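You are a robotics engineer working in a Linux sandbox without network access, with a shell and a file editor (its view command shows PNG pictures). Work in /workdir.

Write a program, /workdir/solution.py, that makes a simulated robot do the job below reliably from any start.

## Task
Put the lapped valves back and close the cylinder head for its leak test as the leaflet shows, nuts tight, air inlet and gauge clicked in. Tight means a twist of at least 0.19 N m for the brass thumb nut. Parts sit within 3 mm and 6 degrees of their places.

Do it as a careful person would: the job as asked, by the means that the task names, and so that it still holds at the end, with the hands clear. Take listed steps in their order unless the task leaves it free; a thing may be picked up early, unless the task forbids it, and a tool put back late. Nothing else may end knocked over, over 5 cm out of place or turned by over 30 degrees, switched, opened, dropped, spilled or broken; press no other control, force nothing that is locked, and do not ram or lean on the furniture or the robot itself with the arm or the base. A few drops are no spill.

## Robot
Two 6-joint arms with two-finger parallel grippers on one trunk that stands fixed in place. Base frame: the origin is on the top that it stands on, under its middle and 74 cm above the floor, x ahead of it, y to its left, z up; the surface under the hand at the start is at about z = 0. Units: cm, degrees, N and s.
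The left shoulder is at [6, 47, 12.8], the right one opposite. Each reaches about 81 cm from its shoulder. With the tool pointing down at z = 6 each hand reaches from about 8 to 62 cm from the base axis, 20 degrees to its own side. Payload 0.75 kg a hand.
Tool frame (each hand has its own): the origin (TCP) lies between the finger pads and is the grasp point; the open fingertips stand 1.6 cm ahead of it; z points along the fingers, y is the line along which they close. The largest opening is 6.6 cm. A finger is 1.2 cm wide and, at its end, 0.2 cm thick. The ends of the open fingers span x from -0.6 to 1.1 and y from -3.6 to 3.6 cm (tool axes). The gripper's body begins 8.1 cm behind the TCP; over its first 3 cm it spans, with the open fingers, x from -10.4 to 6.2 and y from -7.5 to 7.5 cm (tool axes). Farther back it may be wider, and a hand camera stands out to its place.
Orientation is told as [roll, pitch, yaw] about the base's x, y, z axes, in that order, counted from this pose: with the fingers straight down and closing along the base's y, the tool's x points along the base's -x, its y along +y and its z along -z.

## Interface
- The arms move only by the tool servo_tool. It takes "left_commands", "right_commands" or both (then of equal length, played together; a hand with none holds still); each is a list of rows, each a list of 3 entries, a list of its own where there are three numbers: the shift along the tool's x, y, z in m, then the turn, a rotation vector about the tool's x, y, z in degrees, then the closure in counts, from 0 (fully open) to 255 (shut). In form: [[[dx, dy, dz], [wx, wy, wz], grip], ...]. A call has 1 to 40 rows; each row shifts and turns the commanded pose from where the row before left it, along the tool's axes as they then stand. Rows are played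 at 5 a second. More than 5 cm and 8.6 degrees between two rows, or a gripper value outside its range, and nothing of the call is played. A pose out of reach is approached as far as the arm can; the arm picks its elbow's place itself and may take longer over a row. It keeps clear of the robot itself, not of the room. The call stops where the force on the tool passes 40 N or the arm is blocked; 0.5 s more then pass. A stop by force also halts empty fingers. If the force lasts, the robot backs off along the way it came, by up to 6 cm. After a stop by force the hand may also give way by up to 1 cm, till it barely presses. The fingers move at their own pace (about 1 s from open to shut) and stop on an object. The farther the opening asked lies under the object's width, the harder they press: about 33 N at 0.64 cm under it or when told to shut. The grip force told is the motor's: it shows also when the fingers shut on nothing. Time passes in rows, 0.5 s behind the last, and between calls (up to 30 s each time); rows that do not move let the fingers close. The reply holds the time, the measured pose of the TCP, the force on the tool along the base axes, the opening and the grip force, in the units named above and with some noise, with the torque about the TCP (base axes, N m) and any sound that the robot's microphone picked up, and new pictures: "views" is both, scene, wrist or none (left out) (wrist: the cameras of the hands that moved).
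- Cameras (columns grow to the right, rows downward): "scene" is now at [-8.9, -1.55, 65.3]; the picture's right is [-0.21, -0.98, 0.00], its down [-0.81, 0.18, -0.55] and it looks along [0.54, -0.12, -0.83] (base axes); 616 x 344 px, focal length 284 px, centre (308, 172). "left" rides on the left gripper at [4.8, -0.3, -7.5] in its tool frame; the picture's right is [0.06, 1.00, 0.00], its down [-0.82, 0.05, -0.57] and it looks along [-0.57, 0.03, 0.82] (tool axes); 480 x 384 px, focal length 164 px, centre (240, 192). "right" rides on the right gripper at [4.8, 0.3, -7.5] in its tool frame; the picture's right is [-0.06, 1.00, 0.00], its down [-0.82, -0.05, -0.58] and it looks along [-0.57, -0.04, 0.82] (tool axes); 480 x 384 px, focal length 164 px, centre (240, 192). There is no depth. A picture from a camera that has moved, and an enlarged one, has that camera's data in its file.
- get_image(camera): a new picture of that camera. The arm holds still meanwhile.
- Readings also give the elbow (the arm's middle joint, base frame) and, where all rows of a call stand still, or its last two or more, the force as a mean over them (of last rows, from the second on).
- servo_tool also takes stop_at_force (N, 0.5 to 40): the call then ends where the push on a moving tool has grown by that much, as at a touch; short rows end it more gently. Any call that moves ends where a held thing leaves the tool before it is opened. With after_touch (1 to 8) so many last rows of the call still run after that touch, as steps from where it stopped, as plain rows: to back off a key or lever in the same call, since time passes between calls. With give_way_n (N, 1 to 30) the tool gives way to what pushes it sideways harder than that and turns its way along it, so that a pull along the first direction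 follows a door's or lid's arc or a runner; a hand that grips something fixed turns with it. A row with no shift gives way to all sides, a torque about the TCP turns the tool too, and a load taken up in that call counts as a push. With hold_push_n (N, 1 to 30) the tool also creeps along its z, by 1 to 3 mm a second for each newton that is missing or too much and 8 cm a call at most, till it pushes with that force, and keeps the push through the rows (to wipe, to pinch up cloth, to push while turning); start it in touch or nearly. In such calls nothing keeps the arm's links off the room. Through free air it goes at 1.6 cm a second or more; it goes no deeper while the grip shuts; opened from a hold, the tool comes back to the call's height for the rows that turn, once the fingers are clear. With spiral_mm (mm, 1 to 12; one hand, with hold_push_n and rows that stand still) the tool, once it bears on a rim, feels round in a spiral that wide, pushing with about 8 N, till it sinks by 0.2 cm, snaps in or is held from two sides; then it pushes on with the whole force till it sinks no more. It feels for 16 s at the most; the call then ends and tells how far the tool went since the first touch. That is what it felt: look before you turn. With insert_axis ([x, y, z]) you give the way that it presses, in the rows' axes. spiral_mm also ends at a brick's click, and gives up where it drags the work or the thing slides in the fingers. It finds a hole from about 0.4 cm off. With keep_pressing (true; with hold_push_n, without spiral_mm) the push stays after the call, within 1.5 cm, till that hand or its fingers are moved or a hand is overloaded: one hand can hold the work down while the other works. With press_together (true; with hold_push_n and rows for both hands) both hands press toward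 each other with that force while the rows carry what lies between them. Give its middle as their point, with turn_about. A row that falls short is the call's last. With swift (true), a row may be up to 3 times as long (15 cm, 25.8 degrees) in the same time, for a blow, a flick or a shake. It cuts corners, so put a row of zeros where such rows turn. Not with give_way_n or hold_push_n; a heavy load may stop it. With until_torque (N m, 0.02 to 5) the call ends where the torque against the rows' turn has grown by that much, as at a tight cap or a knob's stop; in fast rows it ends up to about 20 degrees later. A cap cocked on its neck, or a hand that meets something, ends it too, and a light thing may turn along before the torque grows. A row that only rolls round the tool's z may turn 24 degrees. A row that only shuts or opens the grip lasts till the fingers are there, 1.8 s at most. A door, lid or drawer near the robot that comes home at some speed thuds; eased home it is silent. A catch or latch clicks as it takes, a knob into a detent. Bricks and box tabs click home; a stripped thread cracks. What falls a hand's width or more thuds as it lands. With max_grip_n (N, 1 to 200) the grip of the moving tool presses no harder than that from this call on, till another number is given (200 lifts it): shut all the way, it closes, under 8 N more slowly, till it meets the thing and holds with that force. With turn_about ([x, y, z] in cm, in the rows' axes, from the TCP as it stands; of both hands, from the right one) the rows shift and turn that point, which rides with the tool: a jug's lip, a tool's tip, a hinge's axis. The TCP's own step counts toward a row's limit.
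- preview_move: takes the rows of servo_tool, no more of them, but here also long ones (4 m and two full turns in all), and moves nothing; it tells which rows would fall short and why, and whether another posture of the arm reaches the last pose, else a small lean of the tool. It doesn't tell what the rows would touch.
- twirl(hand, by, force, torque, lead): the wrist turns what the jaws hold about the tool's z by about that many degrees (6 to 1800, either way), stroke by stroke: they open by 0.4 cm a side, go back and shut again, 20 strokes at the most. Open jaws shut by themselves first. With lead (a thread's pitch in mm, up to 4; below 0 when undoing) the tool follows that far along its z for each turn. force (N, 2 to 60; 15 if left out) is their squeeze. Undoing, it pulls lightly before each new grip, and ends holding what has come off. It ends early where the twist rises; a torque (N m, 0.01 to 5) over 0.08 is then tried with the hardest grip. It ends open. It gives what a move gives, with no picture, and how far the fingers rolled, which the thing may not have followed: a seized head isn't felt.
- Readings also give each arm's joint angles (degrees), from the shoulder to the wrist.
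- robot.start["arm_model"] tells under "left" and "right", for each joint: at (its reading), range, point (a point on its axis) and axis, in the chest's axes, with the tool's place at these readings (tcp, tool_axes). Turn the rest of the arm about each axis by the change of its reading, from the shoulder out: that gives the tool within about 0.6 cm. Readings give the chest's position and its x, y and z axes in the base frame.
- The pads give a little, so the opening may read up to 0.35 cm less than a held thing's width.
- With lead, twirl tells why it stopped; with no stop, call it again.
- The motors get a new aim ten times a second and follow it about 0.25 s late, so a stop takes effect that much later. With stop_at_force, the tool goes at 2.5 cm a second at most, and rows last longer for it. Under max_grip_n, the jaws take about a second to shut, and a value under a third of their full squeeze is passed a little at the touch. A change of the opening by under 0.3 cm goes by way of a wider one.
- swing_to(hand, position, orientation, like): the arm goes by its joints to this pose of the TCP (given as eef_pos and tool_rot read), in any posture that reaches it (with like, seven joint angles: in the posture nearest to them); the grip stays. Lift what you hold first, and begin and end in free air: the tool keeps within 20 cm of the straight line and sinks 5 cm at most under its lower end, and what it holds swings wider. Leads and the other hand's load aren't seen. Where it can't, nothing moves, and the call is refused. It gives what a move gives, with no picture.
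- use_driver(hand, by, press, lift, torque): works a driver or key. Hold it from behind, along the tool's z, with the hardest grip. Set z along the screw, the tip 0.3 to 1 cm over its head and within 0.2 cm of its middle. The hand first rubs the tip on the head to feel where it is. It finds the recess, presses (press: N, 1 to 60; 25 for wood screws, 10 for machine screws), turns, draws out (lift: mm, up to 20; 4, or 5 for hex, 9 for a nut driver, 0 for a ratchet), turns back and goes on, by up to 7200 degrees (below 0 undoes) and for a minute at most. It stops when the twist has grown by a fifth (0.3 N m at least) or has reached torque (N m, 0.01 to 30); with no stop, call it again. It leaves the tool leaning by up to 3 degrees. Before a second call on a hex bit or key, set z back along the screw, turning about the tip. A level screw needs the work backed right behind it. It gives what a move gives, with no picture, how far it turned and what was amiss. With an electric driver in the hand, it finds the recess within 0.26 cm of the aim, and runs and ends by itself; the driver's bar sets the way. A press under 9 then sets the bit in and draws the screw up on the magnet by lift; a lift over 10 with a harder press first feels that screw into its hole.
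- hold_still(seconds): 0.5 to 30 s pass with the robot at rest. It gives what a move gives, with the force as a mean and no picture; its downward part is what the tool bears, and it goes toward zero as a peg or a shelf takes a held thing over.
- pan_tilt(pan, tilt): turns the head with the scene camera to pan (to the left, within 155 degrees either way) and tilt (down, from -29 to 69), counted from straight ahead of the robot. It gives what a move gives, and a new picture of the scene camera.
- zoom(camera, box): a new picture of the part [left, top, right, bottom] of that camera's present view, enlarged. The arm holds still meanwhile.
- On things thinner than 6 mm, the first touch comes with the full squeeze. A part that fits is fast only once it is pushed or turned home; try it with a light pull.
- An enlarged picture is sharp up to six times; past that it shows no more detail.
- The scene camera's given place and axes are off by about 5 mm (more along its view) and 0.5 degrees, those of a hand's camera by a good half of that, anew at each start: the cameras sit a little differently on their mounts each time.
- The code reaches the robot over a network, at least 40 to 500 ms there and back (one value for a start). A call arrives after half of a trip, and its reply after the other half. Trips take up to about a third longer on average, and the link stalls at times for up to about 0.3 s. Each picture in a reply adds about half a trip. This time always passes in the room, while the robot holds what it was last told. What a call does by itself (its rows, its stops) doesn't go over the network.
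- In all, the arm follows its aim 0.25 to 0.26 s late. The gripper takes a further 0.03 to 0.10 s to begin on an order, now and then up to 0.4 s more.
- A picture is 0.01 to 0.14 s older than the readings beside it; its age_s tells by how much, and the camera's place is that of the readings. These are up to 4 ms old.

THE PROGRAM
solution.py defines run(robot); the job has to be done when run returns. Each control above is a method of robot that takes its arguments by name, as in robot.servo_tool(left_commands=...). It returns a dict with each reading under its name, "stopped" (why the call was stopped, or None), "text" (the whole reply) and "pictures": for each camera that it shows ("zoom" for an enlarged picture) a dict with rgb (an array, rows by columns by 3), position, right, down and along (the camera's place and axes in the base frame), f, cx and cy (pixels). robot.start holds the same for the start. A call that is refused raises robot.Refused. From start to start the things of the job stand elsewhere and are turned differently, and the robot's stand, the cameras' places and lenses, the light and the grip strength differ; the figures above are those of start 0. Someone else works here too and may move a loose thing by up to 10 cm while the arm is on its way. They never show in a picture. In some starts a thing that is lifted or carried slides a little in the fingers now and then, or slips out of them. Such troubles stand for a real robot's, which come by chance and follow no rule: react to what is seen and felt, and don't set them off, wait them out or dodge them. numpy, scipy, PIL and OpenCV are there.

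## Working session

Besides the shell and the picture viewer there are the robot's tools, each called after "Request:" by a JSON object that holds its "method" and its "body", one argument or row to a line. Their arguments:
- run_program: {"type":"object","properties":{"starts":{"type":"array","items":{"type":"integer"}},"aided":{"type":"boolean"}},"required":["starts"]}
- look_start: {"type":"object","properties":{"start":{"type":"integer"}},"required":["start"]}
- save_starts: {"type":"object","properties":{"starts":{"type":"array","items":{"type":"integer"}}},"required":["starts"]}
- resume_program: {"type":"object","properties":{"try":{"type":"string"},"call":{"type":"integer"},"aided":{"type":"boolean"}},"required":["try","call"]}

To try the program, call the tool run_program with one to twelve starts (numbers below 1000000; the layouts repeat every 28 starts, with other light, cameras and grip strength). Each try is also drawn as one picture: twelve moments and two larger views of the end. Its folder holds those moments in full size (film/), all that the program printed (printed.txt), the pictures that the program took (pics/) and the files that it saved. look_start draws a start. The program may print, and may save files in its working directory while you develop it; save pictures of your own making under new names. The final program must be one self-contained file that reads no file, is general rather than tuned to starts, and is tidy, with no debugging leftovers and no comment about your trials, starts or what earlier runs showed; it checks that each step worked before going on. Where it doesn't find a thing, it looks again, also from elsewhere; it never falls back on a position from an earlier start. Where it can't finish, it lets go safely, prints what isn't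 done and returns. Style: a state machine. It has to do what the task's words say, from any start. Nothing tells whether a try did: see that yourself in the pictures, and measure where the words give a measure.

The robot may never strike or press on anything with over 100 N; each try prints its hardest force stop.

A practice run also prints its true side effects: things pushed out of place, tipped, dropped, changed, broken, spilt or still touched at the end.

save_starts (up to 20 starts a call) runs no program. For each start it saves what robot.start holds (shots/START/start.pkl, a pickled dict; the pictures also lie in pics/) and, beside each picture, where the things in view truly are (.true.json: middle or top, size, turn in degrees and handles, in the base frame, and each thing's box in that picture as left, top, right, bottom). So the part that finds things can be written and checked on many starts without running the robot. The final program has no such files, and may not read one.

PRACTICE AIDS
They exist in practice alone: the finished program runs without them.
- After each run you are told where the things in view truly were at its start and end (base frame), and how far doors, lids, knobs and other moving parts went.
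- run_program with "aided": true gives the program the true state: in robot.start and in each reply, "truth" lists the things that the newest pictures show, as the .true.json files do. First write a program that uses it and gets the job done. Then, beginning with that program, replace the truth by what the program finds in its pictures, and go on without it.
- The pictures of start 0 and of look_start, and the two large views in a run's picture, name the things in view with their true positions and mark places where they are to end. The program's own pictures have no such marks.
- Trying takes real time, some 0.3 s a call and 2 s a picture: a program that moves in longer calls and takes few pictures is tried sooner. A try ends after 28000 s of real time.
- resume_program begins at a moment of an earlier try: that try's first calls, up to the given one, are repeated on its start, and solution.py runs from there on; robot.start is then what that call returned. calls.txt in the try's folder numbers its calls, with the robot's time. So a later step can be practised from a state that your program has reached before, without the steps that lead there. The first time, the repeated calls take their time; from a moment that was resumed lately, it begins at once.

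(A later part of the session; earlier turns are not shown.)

Request:
{"method": "run_program", "body": {
  "starts": [141,144,145,147,148,150,153,155],
  "aided": true
}}

```text
start 141: the program ran to its end; ended at 1038 s after 544 calls; force stops 0; side effects: none; picture: runs/032_start141/film.png
truly, at the start (base frame, cm): large lapped valve middle [10.5, 9.8, 1.2], turned -147.0 degrees; small lapped valve middle [44.7, 2.7, 0.6], turned 140.0 degrees; hollow dowel middle [38.3, 14.4, 1.0], turned 7.0 degrees; red rubber seal middle [28.7, 6.5, 1.4], turned -110.0 degrees; blue test plate middle [45.2, -28.5, 1.4], turned 75.0 degrees; brass thumb nut middle [6.2, -19.8, 1.6], turned -164.0 degrees; brass thumb nut middle [29.1, -41.9, 2.4], turned 170.0 degrees; brass thumb nut middle [11.1, -20.0, 1.6], turned 123.0 degrees; brass thumb nut middle [15.9, -9.2, 1.6], turned -106.0 degrees; yellow air inlet middle [40.0, -6.0, 2.2], turned 135.0 degrees; pressure gauge middle [19.9, -41.4, 2.5], turned -65.0 degrees; black lamp surround middle [46.5, 46.0, 0.7], turned -90.0 degrees; nut board middle [27.5, -36.8, 0.9], turned -92.0 degrees; long reflector middle [36.5, 39.4, 1.0], turned -90.0 degrees; white roller middle [32.3, -48.6, 1.6], turned 180.0 degrees; worn brown roller middle [41.3, -48.6, 1.6], turned 180.0 degrees
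truly, at the end (base frame, cm): small lapped valve middle [27.0, -14.9, 6.0], turned 169.0 degrees; hollow dowel middle [31.6, -11.9, 10.5], turned -98.0 degrees; blue test plate middle [28.5, -14.0, 11.9], turned -90.0 degrees; brass thumb nut middle [31.6, -11.9, 13.3], turned -167.0 degrees; brass thumb nut middle [25.6, -18.1, 13.3], turned -165.0 degrees; brass thumb nut middle [25.6, -11.7, 13.3], turned 38.0 degrees; brass thumb nut middle [31.6, -17.8, 13.3], turned -63.0 degrees; yellow air inlet middle [28.5, -16.9, 14.4], turned 72.0 degrees; pressure gauge middle [28.5, -13.5, 14.7], turned -124.0 degrees; new blue roller middle [23.3, -57.4, 1.6], turned 180.0 degrees; new blue roller middle [23.3, -53.0, 1.6], turned 180.0 degrees; white roller middle [32.3, -57.4, 1.6], turned 180.0 degrees; spacer ring middle [26.5, -68.0, 0.6], turned -90.0 degrees; white roller middle [32.3, -53.0, 1.6], turned 180.0 degrees; new blue roller middle [23.3, -48.6, 1.6], turned 180.0 degrees; pulley nut middle [33.0, -68.0, 0.7], turned -90.0 degrees
All parts are fitted.

start 144: the program ran to its end; ended at 883 s after 446 calls; force stops 0; side effects: none; picture: runs/032_start144/film.png
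truly, at the start (base frame, cm): large lapped valve middle [7.0, -13.9, 0.7], turned -29.0 degrees; small lapped valve middle [19.4, -1.3, 1.0], turned 45.0 degrees; hollow dowel middle [44.5, 3.8, 1.0], turned -48.0 degrees; red rubber seal middle [44.3, -11.5, 1.4], turned -83.0 degrees; blue test plate middle [44.4, -32.9, 1.4], turned -6.0 degrees; brass thumb nut middle [24.2, -45.9, 2.4], turned 158.0 degrees; brass thumb nut middle [41.0, -43.7, 1.6], turned -55.0 degrees; brass thumb nut middle [27.2, -35.7, 1.6], turned 133.0 degrees; brass thumb nut middle [30.6, -12.5, 1.6], turned -37.0 degrees; yellow air inlet middle [47.5, -24.6, 2.2], turned -106.0 degrees; pressure gauge middle [16.3, -31.1, 2.1], turned -54.0 degrees; black lamp surround middle [46.5, 36.0, 0.7], turned -90.0 degrees; nut board middle [24.5, -45.8, 0.9], turned -91.0 degrees; long reflector middle [36.5, 29.4, 1.0], turned -90.0 degrees; tail lamp leaflet middle [63.6, 36.0, 13.3], turned -90.0 degrees; white roller middle [32.3, -58.6, 1.6], turned 180.0 degrees
truly, at the end (base frame, cm): hollow dowel middle [31.6, -21.9, 10.5], turned 61.0 degrees; red rubber seal middle [28.6, -24.0, 10.3], turned -90.0 degrees; blue test plate middle [28.5, -24.0, 11.9], turned -90.0 degrees; brass thumb nut middle [25.6, -28.1, 13.3], turned -172.0 degrees; brass thumb nut middle [31.6, -21.9, 13.3], turned -29.0 degrees; brass thumb nut middle [31.6, -27.8, 13.3], turned 54.0 degrees; brass thumb nut middle [25.6, -21.7, 13.3], turned -134.0 degrees; yellow air inlet middle [28.4, -26.9, 14.4], turned -163.0 degrees; pressure gauge middle [28.4, -23.5, 14.7], turned 35.0 degrees; new blue roller middle [23.3, -63.0, 1.6], turned 180.0 degrees; new blue roller middle [23.3, -58.6, 1.6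], turned 180.0 degrees; new blue roller middle [23.3, -67.4, 1.6], turned 180.0 degrees; white roller middle [32.3, -63.0, 1.6], turned 180.0 degrees; white roller middle [32.3, -58.6, 1.6], turned 180.0 degrees; white roller middle [32.3, -67.4, 1.6], turned 180.0 degrees; roller board middle [32.3, -63.0, 0.5], turned -90.0 degrees
All parts are fitted.

start 145: the program ran to its end; ended at 1061 s after 515 calls; force stops 0; side effects: none; picture: runs/032_start145/film.png
truly, at the start (base frame, cm): large lapped valve middle [16.0, 8.3, 0.7], turned -108.0 degrees; small lapped valve middle [48.2, 8.5, 0.6], turned 87.0 degrees; hollow dowel middle [46.5, -1.6, 1.0], turned 173.0 degrees; hollow dowel middle [49.1, -5.2, 1.0], turned 59.0 degrees; red rubber seal middle [38.0, 6.7, 1.4], turned -90.0 degrees; blue test plate middle [44.3, -30.6, 1.4], turned 64.0 degrees; brass thumb nut middle [48.2, -17.5, 1.6], turned -179.0 degrees; brass thumb nut middle [11.1, -14.3, 1.6], turned -47.0 degrees; brass thumb nut middle [39.9, -41.8, 1.6], turned 39.0 degrees; brass thumb nut middle [29.5, -28.8, 1.6], turned -67.0 degrees; pressure gauge middle [38.3, -17.7, 1.5], turned 76.0 degrees; valve block middle [24.9, 6.5, 1.6], turned -90.0 degrees; seal rest middle [37.7, 5.7, 0.6], turned -90.0 degrees; orange indicator bulb middle [30.5, 22.0, 2.9], turned -90.0 degrees; clear stop bulb middle [25.0, 22.0, 3.1], turned -90.0 degrees; push rivet middle [36.2, 22.0, 1.7], turned -90.0 degrees
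truly, at the end (base frame, cm): large lapped valve middle [29.6, -14.9, 6.0], turned -168.0 degrees; small lapped valve middle [27.0, -14.9, 6.0], turned -99.0 degrees; hollow dowel middle [31.6, -11.9, 10.5], turned -34.0 degrees; hollow dowel middle [25.6, -18.1, 10.5], turned -44.0 degrees; red rubber seal middle [28.6, -14.0, 10.3], turned -90.0 degrees; blue test plate middle [28.5, -14.0, 11.9], turned -90.0 degrees; brass thumb nut middle [25.6, -11.7, 13.3], turned 139.0 degrees; brass thumb nut middle [31.6, -11.9, 13.3], turned -110.0 degrees; brass thumb nut middle [25.6, -18.1, 13.3], turned 46.0 degrees; brass thumb nut middle [31.6, -17.8, 13.3], turned 18.0 degrees; yellow air inlet middle [28.4, -16.9, 14.4], turned 119.0 degrees; pressure gauge middle [28.4, -13.5, 14.7], turned 154.0 degrees; new blue roller middle [23.3, -57.4, 1.6], turned 180.0 degrees; new blue roller middle [23.3, -53.0, 1.6], turned 180.0 degrees; white roller middle [32.3, -57.4, 1.6], turned 180.0 degrees; spacer ring middle [26.5, -68.0, 0.6], turned -90.0 degrees
All parts are fitted.

start 147: the program ran to its end; ended at 856 s after 515 calls; force stops 0; side effects: none; picture: runs/032_start147/film.png
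truly, at the start (base frame, cm): large lapped valve middle [31.0, 8.3, 0.7], turned 170.0 degrees; small lapped valve middle [40.9, -8.5, 0.6], turned 120.0 degrees; hollow dowel middle [13.4, -11.5, 1.0], turned 112.0 degrees; hollow dowel middle [12.2, 14.2, 1.0], turned 13.0 degrees; red rubber seal middle [40.9, 7.4, 1.4], turned -90.0 degrees; blue test plate middle [43.6, -30.2, 1.4], turned 171.0 degrees; brass thumb nut middle [16.2, -18.1, 1.6], turned 92.0 degrees; brass thumb nut middle [15.2, -27.6, 1.6], turned 72.0 degrees; brass thumb nut middle [45.4, -44.8, 1.6], turned 99.0 degrees; brass thumb nut middle [13.2, -1.9, 1.6], turned -53.0 degrees; yellow air inlet middle [41.7, -14.7, 2.2], turned 147.0 degrees; pressure gauge middle [26.6, -25.4, 1.8], turned -18.0 degrees; orange indicator bulb middle [30.5, 22.0, 2.9], turned -90.0 degrees; valve block middle [24.2, 8.2, 1.6], turned -94.0 degrees; push rivet middle [36.2, 22.0, 1.7], turned -90.0 degrees; seal rest middle [40.7, 6.4, 0.6], turned -90.0 degrees
truly, at the end (base frame, cm): large lapped valve middle [29.6, -14.9, 6.0], turned 65.0 degrees; small lapped valve middle [27.0, -14.9, 6.0], turned -113.0 degrees; red rubber seal middle [28.5, -14.0, 10.3], turned -90.0 degrees; blue test plate middle [28.6, -13.9, 11.9], turned -90.0 degrees; brass thumb nut middle [25.6, -11.7, 13.3], turned 114.0 degrees; brass thumb nut middle [31.6, -17.8, 13.3], turned 161.0 degrees; brass thumb nut middle [31.6, -11.9, 13.3], turned 126.0 degrees; brass thumb nut middle [25.6, -18.1, 13.3], turned -104.0 degrees; yellow air inlet middle [28.5, -16.8, 14.4], turned 161.0 degrees; pressure gauge middle [28.5, -13.4, 14.7], turned 144.0 degrees; new blue roller middle [23.3, -57.4, 1.6], turned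 180.0 degrees; new blue roller middle [23.3, -53.0, 1.6], turned 180.0 degrees; white roller middle [32.3, -57.4, 1.6], turned 180.0 degrees; spacer ring middle [26.5, -68.0, 0.6], turned -90.0 degrees; white roller middle [32.3, -53.0, 1.6], turned 180.0 degrees; new blue roller middle [23.3, -48.6, 1.6], turned 180.0 degrees
All parts are fitted.

start 148: the program ran to its end; ended at 1293 s after 696 calls; force stops 0; side effects: none; picture: runs/032_start148/film.png
truly, at the start (base frame, cm): large lapped valve middle [23.9, 21.4, 0.7], turned 92.0 degrees; small lapped valve middle [15.5, -8.3, 0.6], turned 6.0 degrees; hollow dowel middle [19.7, -10.0, 1.0], turned 119.0 degrees; red rubber seal middle [41.4, 12.6, 1.4], turned -70.0 degrees; blue test plate middle [47.2, -2.6, 1.4], turned -97.0 degrees; brass thumb nut middle [42.0, -13.6, 1.6], turned -113.0 degrees; brass thumb nut middle [9.1, -23.9, 1.6], turned 141.0 degrees; brass thumb nut middle [38.9, -7.4, 1.6], turned 57.0 degrees; brass thumb nut middle [46.6, -31.7, 1.6], turned 26.0 degrees; yellow air inlet middle [38.7, -14.4, 0.7], turned -92.0 degrees; pressure gauge middle [11.4, 1.6, 2.5], turned 171.0 degrees; long reflector middle [36.5, 44.4, 1.0], turned -90.0 degrees; black lamp surround middle [46.5, 51.0, 0.7], turned -90.0 degrees; nut board middle [27.3, -29.6, 0.9], turned -90.0 degrees; push rivet middle [36.2, 32.0, 1.7], turned -90.0 degrees; orange indicator bulb middle [30.5, 32.0, 2.9], turned -90.0 degrees
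truly, at the end (base frame, cm): red rubber seal middle [28.5, -8.9, 10.3], turned -90.0 degrees; blue test plate middle [28.5, -9.1, 11.9], turned -90.0 degrees; brass thumb nut middle [25.6, -6.7, 13.3], turned -137.0 degrees; brass thumb nut middle [25.6, -13.1, 13.3], turned 71.0 degrees; brass thumb nut middle [31.6, -12.8, 13.3], turned 20.0 degrees; brass thumb nut middle [31.6, -6.9, 13.3], turned 8.0 degrees; yellow air inlet middle [28.4, -12.0, 14.4], turned 18.0 degrees; pressure gauge middle [28.4, -8.6, 14.7], turned 96.0 degrees; spacer ring middle [26.5, -63.0, 0.6], turned -90.0 degrees; new blue roller middle [23.3, -52.4, 1.6], turned -180.0 degrees; pulley nut middle [33.0, -63.0, 0.7], turned -90.0 degrees; white roller middle [32.3, -52.4, 1.6], turned -180.0 degrees; new blue roller middle [23.3, -48.0, 1.6], turned -180.0 degrees; white roller middle [32.3, -48.0, 1.6], turned -180.0 degrees; long reflector middle [36.5, 44.4, 1.0], turned -90.0 degrees; new blue roller middle [23.3, -43.6, 1.6], turned -180.0 degrees
All parts are fitted.

start 150: the program ran to its end; ended at 1111 s after 576 calls; force stops 1, the hardest at 40 N; side effects: none; picture: runs/032_start150/film.png
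truly, at the start (base frame, cm): large lapped valve middle [11.5, 0.3, 0.7], turned 89.0 degrees; small lapped valve middle [30.7, -25.4, 0.6], turned -68.0 degrees; hollow dowel middle [46.5, -8.1, 1.0], turned 127.0 degrees; hollow dowel middle [40.9, -21.9, 1.0], turned -126.0 degrees; red rubber seal middle [42.7, 9.6, 1.4], turned -64.0 degrees; blue test plate middle [44.7, -30.8, 1.4], turned 177.0 degrees; brass thumb nut middle [15.8, -9.9, 1.6], turned 48.0 degrees; brass thumb nut middle [37.5, -39.5, 1.6], turned 73.0 degrees; brass thumb nut middle [46.8, -13.8, 1.6], turned 126.0 degrees; brass thumb nut middle [9.7, -20.5, 1.6], turned 167.0 degrees; yellow air inlet middle [20.6, -36.9, 3.0], turned -137.0 degrees; pressure gauge middle [36.7, -13.2, 2.5], turned 55.0 degrees; long reflector middle [36.5, 39.4, 1.0], turned -90.0 degrees; white roller middle [32.3, -48.6, 1.6], turned -180.0 degrees; new blue roller middle [23.3, -48.6, 1.6], turned -180.0 degrees; white roller middle [32.3, -53.0, 1.6], turned -180.0 degrees
truly, at the end (base frame, cm): hollow dowel middle [31.6, -11.9, 10.5], turned 41.0 degrees; red rubber seal middle [28.6, -14.0, 10.3], turned -90.0 degrees; blue test plate middle [28.6, -13.9, 11.9], turned -90.0 degrees; brass thumb nut middle [31.6, -17.8, 13.3], turned -89.0 degrees; brass thumb nut middle [25.6, -18.1, 13.3], turned 86.0 degrees; brass thumb nut middle [25.6, -11.7, 13.3], turned 55.0 degrees; brass thumb nut middle [31.6, -11.9, 13.3], turned 109.0 degrees; yellow air inlet middle [28.6, -16.8, 14.4], turned -108.0 degrees; pressure gauge middle [28.6, -13.4, 14.7], turned 119.0 degrees; new blue roller middle [23.3, -57.4, 1.6], turned -180.0 degrees; new blue roller middle [23.3, -53.0, 1.6], turned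 -180.0 degrees; white roller middle [32.3, -57.4, 1.6], turned -180.0 degrees; spacer ring middle [26.5, -68.0, 0.6], turned -90.0 degrees; white roller middle [32.3, -53.0, 1.6], turned -180.0 degrees; new blue roller middle [23.3, -48.6, 1.6], turned -180.0 degrees; pulley nut middle [33.0, -68.0, 0.7], turned -90.0 degrees
All parts are fitted.

start 153: the program ran to its end; ended at 1587 s after 636 calls; force stops 0; side effects: none; picture: runs/032_start153/film.png
truly, at the start (base frame, cm): large lapped valve middle [34.7, 1.5, 1.6], turned 51.0 degrees; small lapped valve middle [7.1, 6.9, 0.6], turned 156.0 degrees; hollow dowel middle [38.6, -5.7, 1.0], turned -145.0 degrees; hollow dowel middle [51.1, 2.7, 1.0], turned 113.0 degrees; red rubber seal middle [38.9, 15.4, 1.4], turned -105.0 degrees; blue test plate middle [43.0, -32.1, 1.4], turned 90.0 degrees; brass thumb nut middle [24.7, 2.1, 1.6], turned -165.0 degrees; brass thumb nut middle [9.4, -35.4, 1.2], turned 162.0 degrees; brass thumb nut middle [38.2, -23.2, 1.6], turned 136.0 degrees; brass thumb nut middle [16.5, -2.2, 1.6], turned 9.0 degrees; yellow air inlet middle [40.0, -12.9, 2.2], turned 115.0 degrees; pressure gauge middle [49.5, -8.1, 2.5], turned 127.0 degrees; valve block middle [24.8, 11.5, 1.6], turned -90.0 degrees; seal rest middle [38.4, 14.5, 0.6], turned -105.0 degrees; orange indicator bulb middle [30.5, 27.0, 2.9], turned -90.0 degrees; push rivet middle [36.2, 27.0, 1.7], turned -90.0 degrees
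truly, at the end (base frame, cm): large lapped valve middle [29.6, -9.9, 6.0], turned -115.0 degrees; hollow dowel middle [25.6, -13.1, 10.5], turned -124.0 degrees; hollow dowel middle [31.6, -6.9, 10.5], turned 0.0 degrees; red rubber seal middle [28.6, -9.0, 10.3], turned -91.0 degrees; blue test plate middle [28.6, -9.0, 11.9], turned -90.0 degrees; brass thumb nut middle [31.6, -6.9, 13.3], turned 132.0 degrees; brass thumb nut middle [25.6, -6.7, 13.3], turned -79.0 degrees; brass thumb nut middle [31.6, -12.8, 13.3], turned 86.0 degrees; brass thumb nut middle [25.6, -13.1, 13.3], turned 4.0 degrees; yellow air inlet middle [28.5, -11.9, 14.4], turned 157.0 degrees; pressure gauge middle [53.2, -12.2, 3.2], turned -8.0 degrees; spacer ring middle [26.5, -63.0, 0.6], turned -90.0 degrees; new blue roller middle [23.3, -52.4, 1.6], turned -180.0 degrees; pulley nut middle [33.0, -63.0, 0.7], turned -90.0 degrees; white roller middle [32.3, -52.4, 1.6], turned -180.0 degrees; new blue roller middle [23.3, -48.0, 1.6], turned -180.0 degrees
Not done: gauge

start 155: the program ran to its end; ended at 564 s after 153 calls; force stops 0; side effects: none; picture: runs/032_start155/film.png
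truly, at the start (base frame, cm): large lapped valve middle [15.1, -4.1, 0.7], turned -66.0 degrees; small lapped valve middle [35.9, -12.0, 1.4], turned 68.0 degrees; hollow dowel middle [22.0, 12.2, 1.0], turned -135.0 degrees; red rubber seal middle [38.6, 5.0, 1.4], turned -106.0 degrees; blue test plate middle [46.0, -26.7, 1.4], turned 99.0 degrees; brass thumb nut middle [39.6, -44.0, 1.6], turned -132.0 degrees; brass thumb nut middle [41.7, -17.1, 1.6], turned 97.0 degrees; brass thumb nut middle [34.7, -49.6, 1.6], turned -44.0 degrees; brass thumb nut middle [49.0, -41.5, 1.6], turned -18.0 degrees; yellow air inlet middle [41.3, -7.0, 2.2], turned 165.0 degrees; pressure gauge middle [41.0, -34.8, 2.1], turned -42.0 degrees; nut board middle [27.3, -39.6, 0.9], turned -90.0 degrees; black lamp surround middle [46.5, 41.0, 0.7], turned -90.0 degrees; long reflector middle [36.5, 34.4, 1.0], turned -90.0 degrees; tail lamp leaflet middle [63.6, 41.0, 13.3], turned -90.0 degrees; white roller middle [32.3, -53.6, 1.6], turned 180.0 degrees
truly, at the end (base frame, cm): large lapped valve middle [29.6, -19.9, 6.0], turned -127.0 degrees; small lapped valve middle [35.9, -12.0, 1.4], turned 68.0 degrees; hollow dowel middle [13.1, -14.6, 1.0], turned -55.0 degrees; hollow dowel middle [22.0, 12.2, 1.0], turned -135.0 degrees; red rubber seal middle [38.6, 5.0, 1.4], turned -106.0 degrees; blue test plate middle [46.0, -26.7, 1.4], turned 99.0 degrees; brass thumb nut middle [39.6, -44.0, 1.6], turned -132.0 degrees; brass thumb nut middle [41.7, -17.1, 1.6], turned 97.0 degrees; brass thumb nut middle [34.7, -49.6, 1.6], turned -44.0 degrees; brass thumb nut middle [49.0, -41.5, 1.6], turned -18.0 degrees; yellow air inlet middle [41.3, -7.0, 2.2], turned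 165.0 degrees; pressure gauge middle [41.0, -34.8, 2.1], turned -42.0 degrees; new blue roller middle [23.3, -62.4, 1.6], turned 180.0 degrees; new blue roller middle [23.3, -58.0, 1.6], turned 180.0 degrees; new blue roller middle [23.3, -53.6, 1.6], turned 180.0 degrees; white roller middle [32.3, -62.4, 1.6], turned 180.0 degrees
Not done: small valve, dowel 1, dowel 2, seal, plate, thumb nut 1, thumb nut 2, thumb nut 3, thumb nut 4, air inlet, gauge
```

```bash
cd /workdir; for s in 141 144 145; do grep -A7 RECHECK runs/032_start$s/log.txt | grep roll | awk '{printf "%s ", $10}'; echo; done; grep -v "^   roll\|line off" runs/032_start155/log.txt | cut -c1-230 | sed -n 1,60p
```

```text
0.32 0.39 0.30 0.32 0.23 0.21 
0.42 0.42 0.38 0.31 0.21 0.22 
0.43 0.37 0.31 0.22 0.19 0.18 
SURVEY t=0 c=0 real=0
   seen seal [38.03 4.98 1.35] t0 0.84 | plate [45.00 -26.40 1.40] t0 0.81 | large valve [14.77 -3.94 0.75] t79 0.54 | air inlet [40.50 -6.92 2.15] t0 0.63 | thumb nut [40.86 -16.91 1.60] t0 0.63 | thumb nut [38.63 -43.40 1.60] t0
CALIBRATE t=4 c=16 real=72
   cal right 3 8 rms 0.95 [-1.01 -0.53 -0.37 4.21 0.93 -1.35 0.11 0.01 0.28 -0.26 0.19 0.20 0.23 -0.22 -0.05 0.14 -0.28 -0.13 -0.15] [186.5 178.5 169. ]
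SEARCH t=67 c=36 real=103
   seen plate [45.41 -26.40 1.40] t0 0.75 | thumb nut [41.06 -16.73 1.60] t0 0.81 leaf 53.5 d1
CHOOSE t=72 c=38 real=122
   plan large valve [14.77 -3.94 0.75] -> large valve right lean 75 z6.7 depth 0.80 cost 1.7
APPROACH t=72 c=38 real=125
   look large valve d [-0.34 -0.02 0.01] z 0.76 tilt 82 merit 0.43 d2
CHOOSE t=84 c=40 real=131
   plan large valve [14.43 -3.97 0.76] -> large valve right lean 75 z6.7 depth 0.55 cost 2.0
APPROACH t=84 c=40 real=132
   look large valve d [0.02 -0.02 -0.03] z 0.73 tilt 82 merit 0.51 d3
   look2 True [0.00 0.02 -0.02] 0.54  true[0.64 -0.13 -0.00] d4
GRASP t=91 c=45 real=139
   at [-0.19 -0.06 0.02] [-0.40 2.10 6.00]
   held [0.02 0.01 0.05] [0.05 0.23 0.20] 0.58 gap 2.35  true[0.59 -0.16 0.15] d5
CARRY t=94 c=48 real=141
   held [-0.01 0.01 0.03] [0.04 0.17 0.14] 0.74 gap 2.35  true[0.53 -0.29 -0.11] d6
   site [0.03 0.01 0.05 -0.15 -0.04 0.18] 0.79 n106 d7
INSERT t=101 c=51 real=152
   trim [0.09 -0.02 4.50] tilt 0.8 F [2.00 -0.20 3.80] 
   sunk [-0.10 -0.02 3.50] tilt 1.2 F [3.00 -0.10 5.00] 
RELEASE t=105 c=54 real=154
   down 2.1 [-0.06 0.10 2.07] tilt 0.1 F [2.70 0.20 3.50] 
VERIFY t=108 c=57 real=155
   fitted [0.01 -0.02 -0.04 -0.05 0.04 0.00] 0.75  true[0.45 -0.28 -0.03] d8
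Fitted: large valve
CHOOSE t=108 c=58 real=156
SEARCH t=108 c=58 real=156
   seen  leaf 53.5 d9
CHOOSE t=116 c=60 real=164
SEARCH t=116 c=60 real=164
   seen seal [37.99 5.27 1.35] t0 0.94 leaf 53.5 d10
CHOOSE t=130 c=63 real=182
SEARCH t=130 c=63 real=182
   seen small valve [14.13 -40.76 0.66] t82 0.38 leaf 53.5 d11
CHOOSE t=141 c=65 real=197
SEARCH t=141 c=65 real=268
   seen  leaf 53.5 d12
CHOOSE t=173 c=67 real=283
SEARCH t=173 c=67 real=283
   seen thumb nut [39.12 -43.48 1.60] t0 0.72 | thumb nut [34.18 -49.17 1.60] t0 0.64 leaf 53.5 d13
CHOOSE t=180 c=69 real=298
SEARCH t=180 c=69 real=298
   seen  leaf 53.5 d14
CHOOSE t=191 c=71 real=314
SEARCH t=191 c=71 real=314
   seen dowel [12.55 -14.60 1.00] t0 0.63 leaf 53.5 d15
CHOOSE t=200 c=73 real=331
SEARCH t=200 c=73 real=331
   seen thumb nut [41.07 -16.75 1.60] t0 0.67 | air inlet [40.69 -6.63 2.15] t0 0.57 leaf 53.5 d16
CHOOSE t=208 c=75 real=346
SEARCH t=208 c=75 real=346
   seen thumb nut [48.60 -41.12 1.60] t0 0.71 | gauge [40.42 -34.40 2.09] t90 0.52 leaf 53.5 d17
CHOOSE t=217 c=77 real=357
SEARCH t=217 c=77 real=357
   seen thumb nut [34.42 -49.13 1.60] t0 0.71 leaf 53.5 d18
CHOOSE t=226 c=79 real=370
```

```bash
cd /workdir && ls && wc -l src/*.py && cat dev/lg.sh && dev/lg.sh 032_start153 gauge 60 | cut -c1-220
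```

```text
__pycache__
dev
pics
runs
shots
solution.py
src
start0
v
    92 src/10_geometry.py
   249 src/20_arm.py
   192 src/30_edges.py
   170 src/35_shapes.py
    75 src/40_models.py
    49 src/45_gripper.py
   137 src/50_kinds.py
   188 src/55_bench.py
   142 src/60_sight.py
    98 src/65_survey.py
   226 src/70_find.py
   160 src/75_close.py
   177 src/80_plan.py
   383 src/90_job.py
  2338 total
#!/bin/bash
# lg.sh run [from-pattern] [lines]
cut -c1-${W:-165} /workdir/runs/$1*/log.txt | grep -v "^CHOOSE\|^GRASP\|^CARRY\|^INSERT\|^RELEASE\|^VERIFY\|^SEARCH\|still\|roll 3[0-9][0-9]" | sed -n "/${2:-SURVEY}/,\$p" | head -${3:-40}
   seen seal [39.28 14.28 1.35] t0 0.84 | plate [43.19 -33.09 1.40] t0 0.77 | gauge [49.82 -9.14 2.50] t0 0.69 | thumb nut [16.82 -3.22 1.60] t0 0.74 | thumb nut [25
CALIBRATE t=9 c=16 real=75
   cal right 3 8 rms 0.47 [1.01 0.22 -0.45 -3.70 -0.83 -0.89 0.06 0.06 -0.12 -0.14 0.15 -0.06 0.14 0.08 0.20 0.22 -0.43 -0.57 -0.20] [157.5 158.  157. ]
   seen large valve [35.02 0.65 0.66] t86 0.43 | dowel [38.80 -6.65 1.00] t0 0.52 | dowel [51.71 1.73 0.57] t83 0.39 | thumb nut [28.39 5.10 4.40] t88 0.34 leaf 54.6
   plan small valve [7.35 5.97 0.66] -> small valve left lean 60 z6.7 depth 0.50 cost 4.9
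CALIBRATE t=107 c=39 real=140
   cal left 3 8 rms 0.91 [-1.04 0.08 0.41 3.42 -0.58 -2.64 0.02 0.00 0.03 -0.11 -0.10 -0.07 0.50 0.02 0.03 -0.08 0.30 -1.37 0.04] [175. 167. 158.]
   plan small valve [7.35 5.97 0.66] -> small valve left lean 60 z6.7 depth 0.50 cost 4.9
APPROACH t=157 c=58 real=176
   look small valve d [-0.04 -0.13 0.02] z 0.67 tilt 83 merit 0.42 d2
   line off [0.37 -0.21 0.72 0.73 0.73 -2.83] lag [-0.04 -1.34 0.25 0.14 -0.13 -0.01] [0.12 0.78 0.46 0.34 0.30 0.00]
   look2 True [0.01 0.01 -0.02] 0.55  true[-0.21 1.05 -0.05] d3
   at [-0.01 -0.11 -0.05] [-0.50 8.10 3.10]
   held [-0.07 0.01 -0.03] [0.54 -0.67 0.94] 0.75 gap 1.96  true[-0.22 1.07 -0.10] d4
   held [0.02 -0.01 -0.04] [-0.04 -0.02 -0.13] 0.71 gap 1.96  true[-0.39 0.96 -0.05] d5
   site [0.07 0.03 -0.05 -0.02 -0.08 0.08] 0.92 n105 d6
   trim [-0.02 -0.08 4.21] tilt 0.5 F [5.40 -7.20 1.70] 
   sunk [-0.07 -0.05 3.99] tilt 0.5 F [-1.70 3.60 2.50] 
   sunk [-0.10 -0.02 3.52] tilt 1.0 F [-6.10 9.20 1.60] 
   line off [0.30 0.00 -0.18 0.03 0.34 0.28] lag [-0.03 -2.08 0.55 0.11 -0.12 -0.01] [0.12 0.78 0.45 0.34 0.27 0.18]
   down 3.3 [0.00 0.04 2.94] tilt 0.4 F [17.80 -23.50 -4.50] 
   fitted [-0.00 -0.00 0.01 0.04 -0.09 -0.00] 0.74  true[-0.34 0.95 0.04] d7
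Fitted: small valve
   plan large valve [35.02 0.65 0.66] -> bench left lean -98 z2.9 depth 0.30 cost 13.6
APPROACH t=200 c=82 real=272
   look large valve d [-0.11 -0.24 0.97] z 1.63 tilt 97 merit 0.61 d8
   plan large valve [34.91 0.41 1.63] -> bench left lean -98 z4.4 depth 0.30 cost 11.7
APPROACH t=234 c=84 real=346
   look large valve d [0.01 0.03 -0.03] z 1.60 tilt 97 merit 0.50 d9
   look2 True [-0.01 -0.00 0.03] 0.67  true[-0.21 1.06 -0.03] d10
   at [-0.06 -0.09 0.06] [2.10 -0.70 6.30]
   line off [-0.18 -0.55 -0.18 0.55 -0.35 0.46] lag [-0.03 -2.01 0.64 0.12 -0.12 -0.01] [0.09 0.78 0.45 0.34 0.27 0.18]
   held [0.08 0.05 0.29] [-0.22 -30.87 1.71] 0.77 gap 0.35  true[0.10 1.12 0.85] d11
   held [-0.05 -0.02 -0.01] [0.55 15.45 -1.81] 0.45 gap 0.35  true[-0.24 0.80 0.42] d12
SET_DOWN t=280 c=94 real=366
   down -0.1 [-0.14 -0.01 -0.00] tilt 0.5 F [0.60 -10.40 -0.60] 
   plan large valve [11.86 10.51 0.79] -> large valve right lean 68 z6.7 depth 0.80 cost 1.2
APPROACH t=294 c=98 real=372
   look large valve d [0.03 0.33 0.00] z 0.79 tilt 82 merit 0.53 d13
   look2 True [0.01 -0.03 0.01] 0.64  true[-0.40 0.98 0.00] d14
   at [0.02 0.01 -0.06] [-1.00 -6.60 -4.60]
   line off [-0.28 0.24 -0.87 -0.29 -0.60 -0.31] lag [-0.00 -0.86 0.05 -0.02 -0.18 0.00] [0.12 0.49 0.43 0.29 0.20 0.28]
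   held [-0.08 -0.00 0.03] [0.18 -0.14 0.43] 0.71 gap 2.32  true[-0.37 0.96 -0.06] d15
   held [0.00 0.00 0.01] [-0.12 2.00 -0.28] 0.77 gap 2.32  true[-0.20 1.06 -0.03] d16
   site [-0.02 -0.02 0.00 0.08 0.11 0.10] 0.81 n106 d17
   trim [0.11 0.01 4.29] tilt 1.2 F [-5.40 -4.10 1.40] 
   sunk [0.03 -0.05 3.40] tilt 1.7 F [-5.70 -3.00 2.30] 
   down 2.4 [0.08 0.08 2.43] tilt 0.1 F [1.20 0.60 5.10] 
   fitted [-0.00 -0.00 0.01 0.09 0.16 -0.00] 0.74  true[-0.25 0.98 -0.03] d18
Fitted: large valve
   plan dowel [38.80 -6.65 1.00] -> dowel 1 left lean 30 z1.6 depth 0.45 cost 4.3
APPROACH t=342 c=120 real=411
   look dowel d [-0.00 -0.03 -0.01] z 0.99 tilt 0 merit 0.64 d19
   look2 True [-0.01 -0.02 -0.05] 0.72  true[-0.19 1.00 0.06] d20
   at [0.01 0.10 0.04] [-14.30 15.50 1.30]
   held [0.04 0.01 0.00] [-0.28 -0.19 -0.16] 0.89 gap 1.09  true[-0.25 0.96 0.02] d21
   held [-0.00 0.00 0.01] [-0.07 -0.14 -0.04] 0.85 gap 1.09  true[-0.25 0.98 -0.03] d22
   site [0.05 0.00 0.01 -0.01 0.00 0.04] 0.84 n64 d23
   trim [-0.04 0.01 3.63] tilt 0.5 F [-0.20 -1.00 1.10] 
   sunk [-0.07 0.03 3.17] tilt 0.5 F [-8.40 17.00 -2.10] 
```

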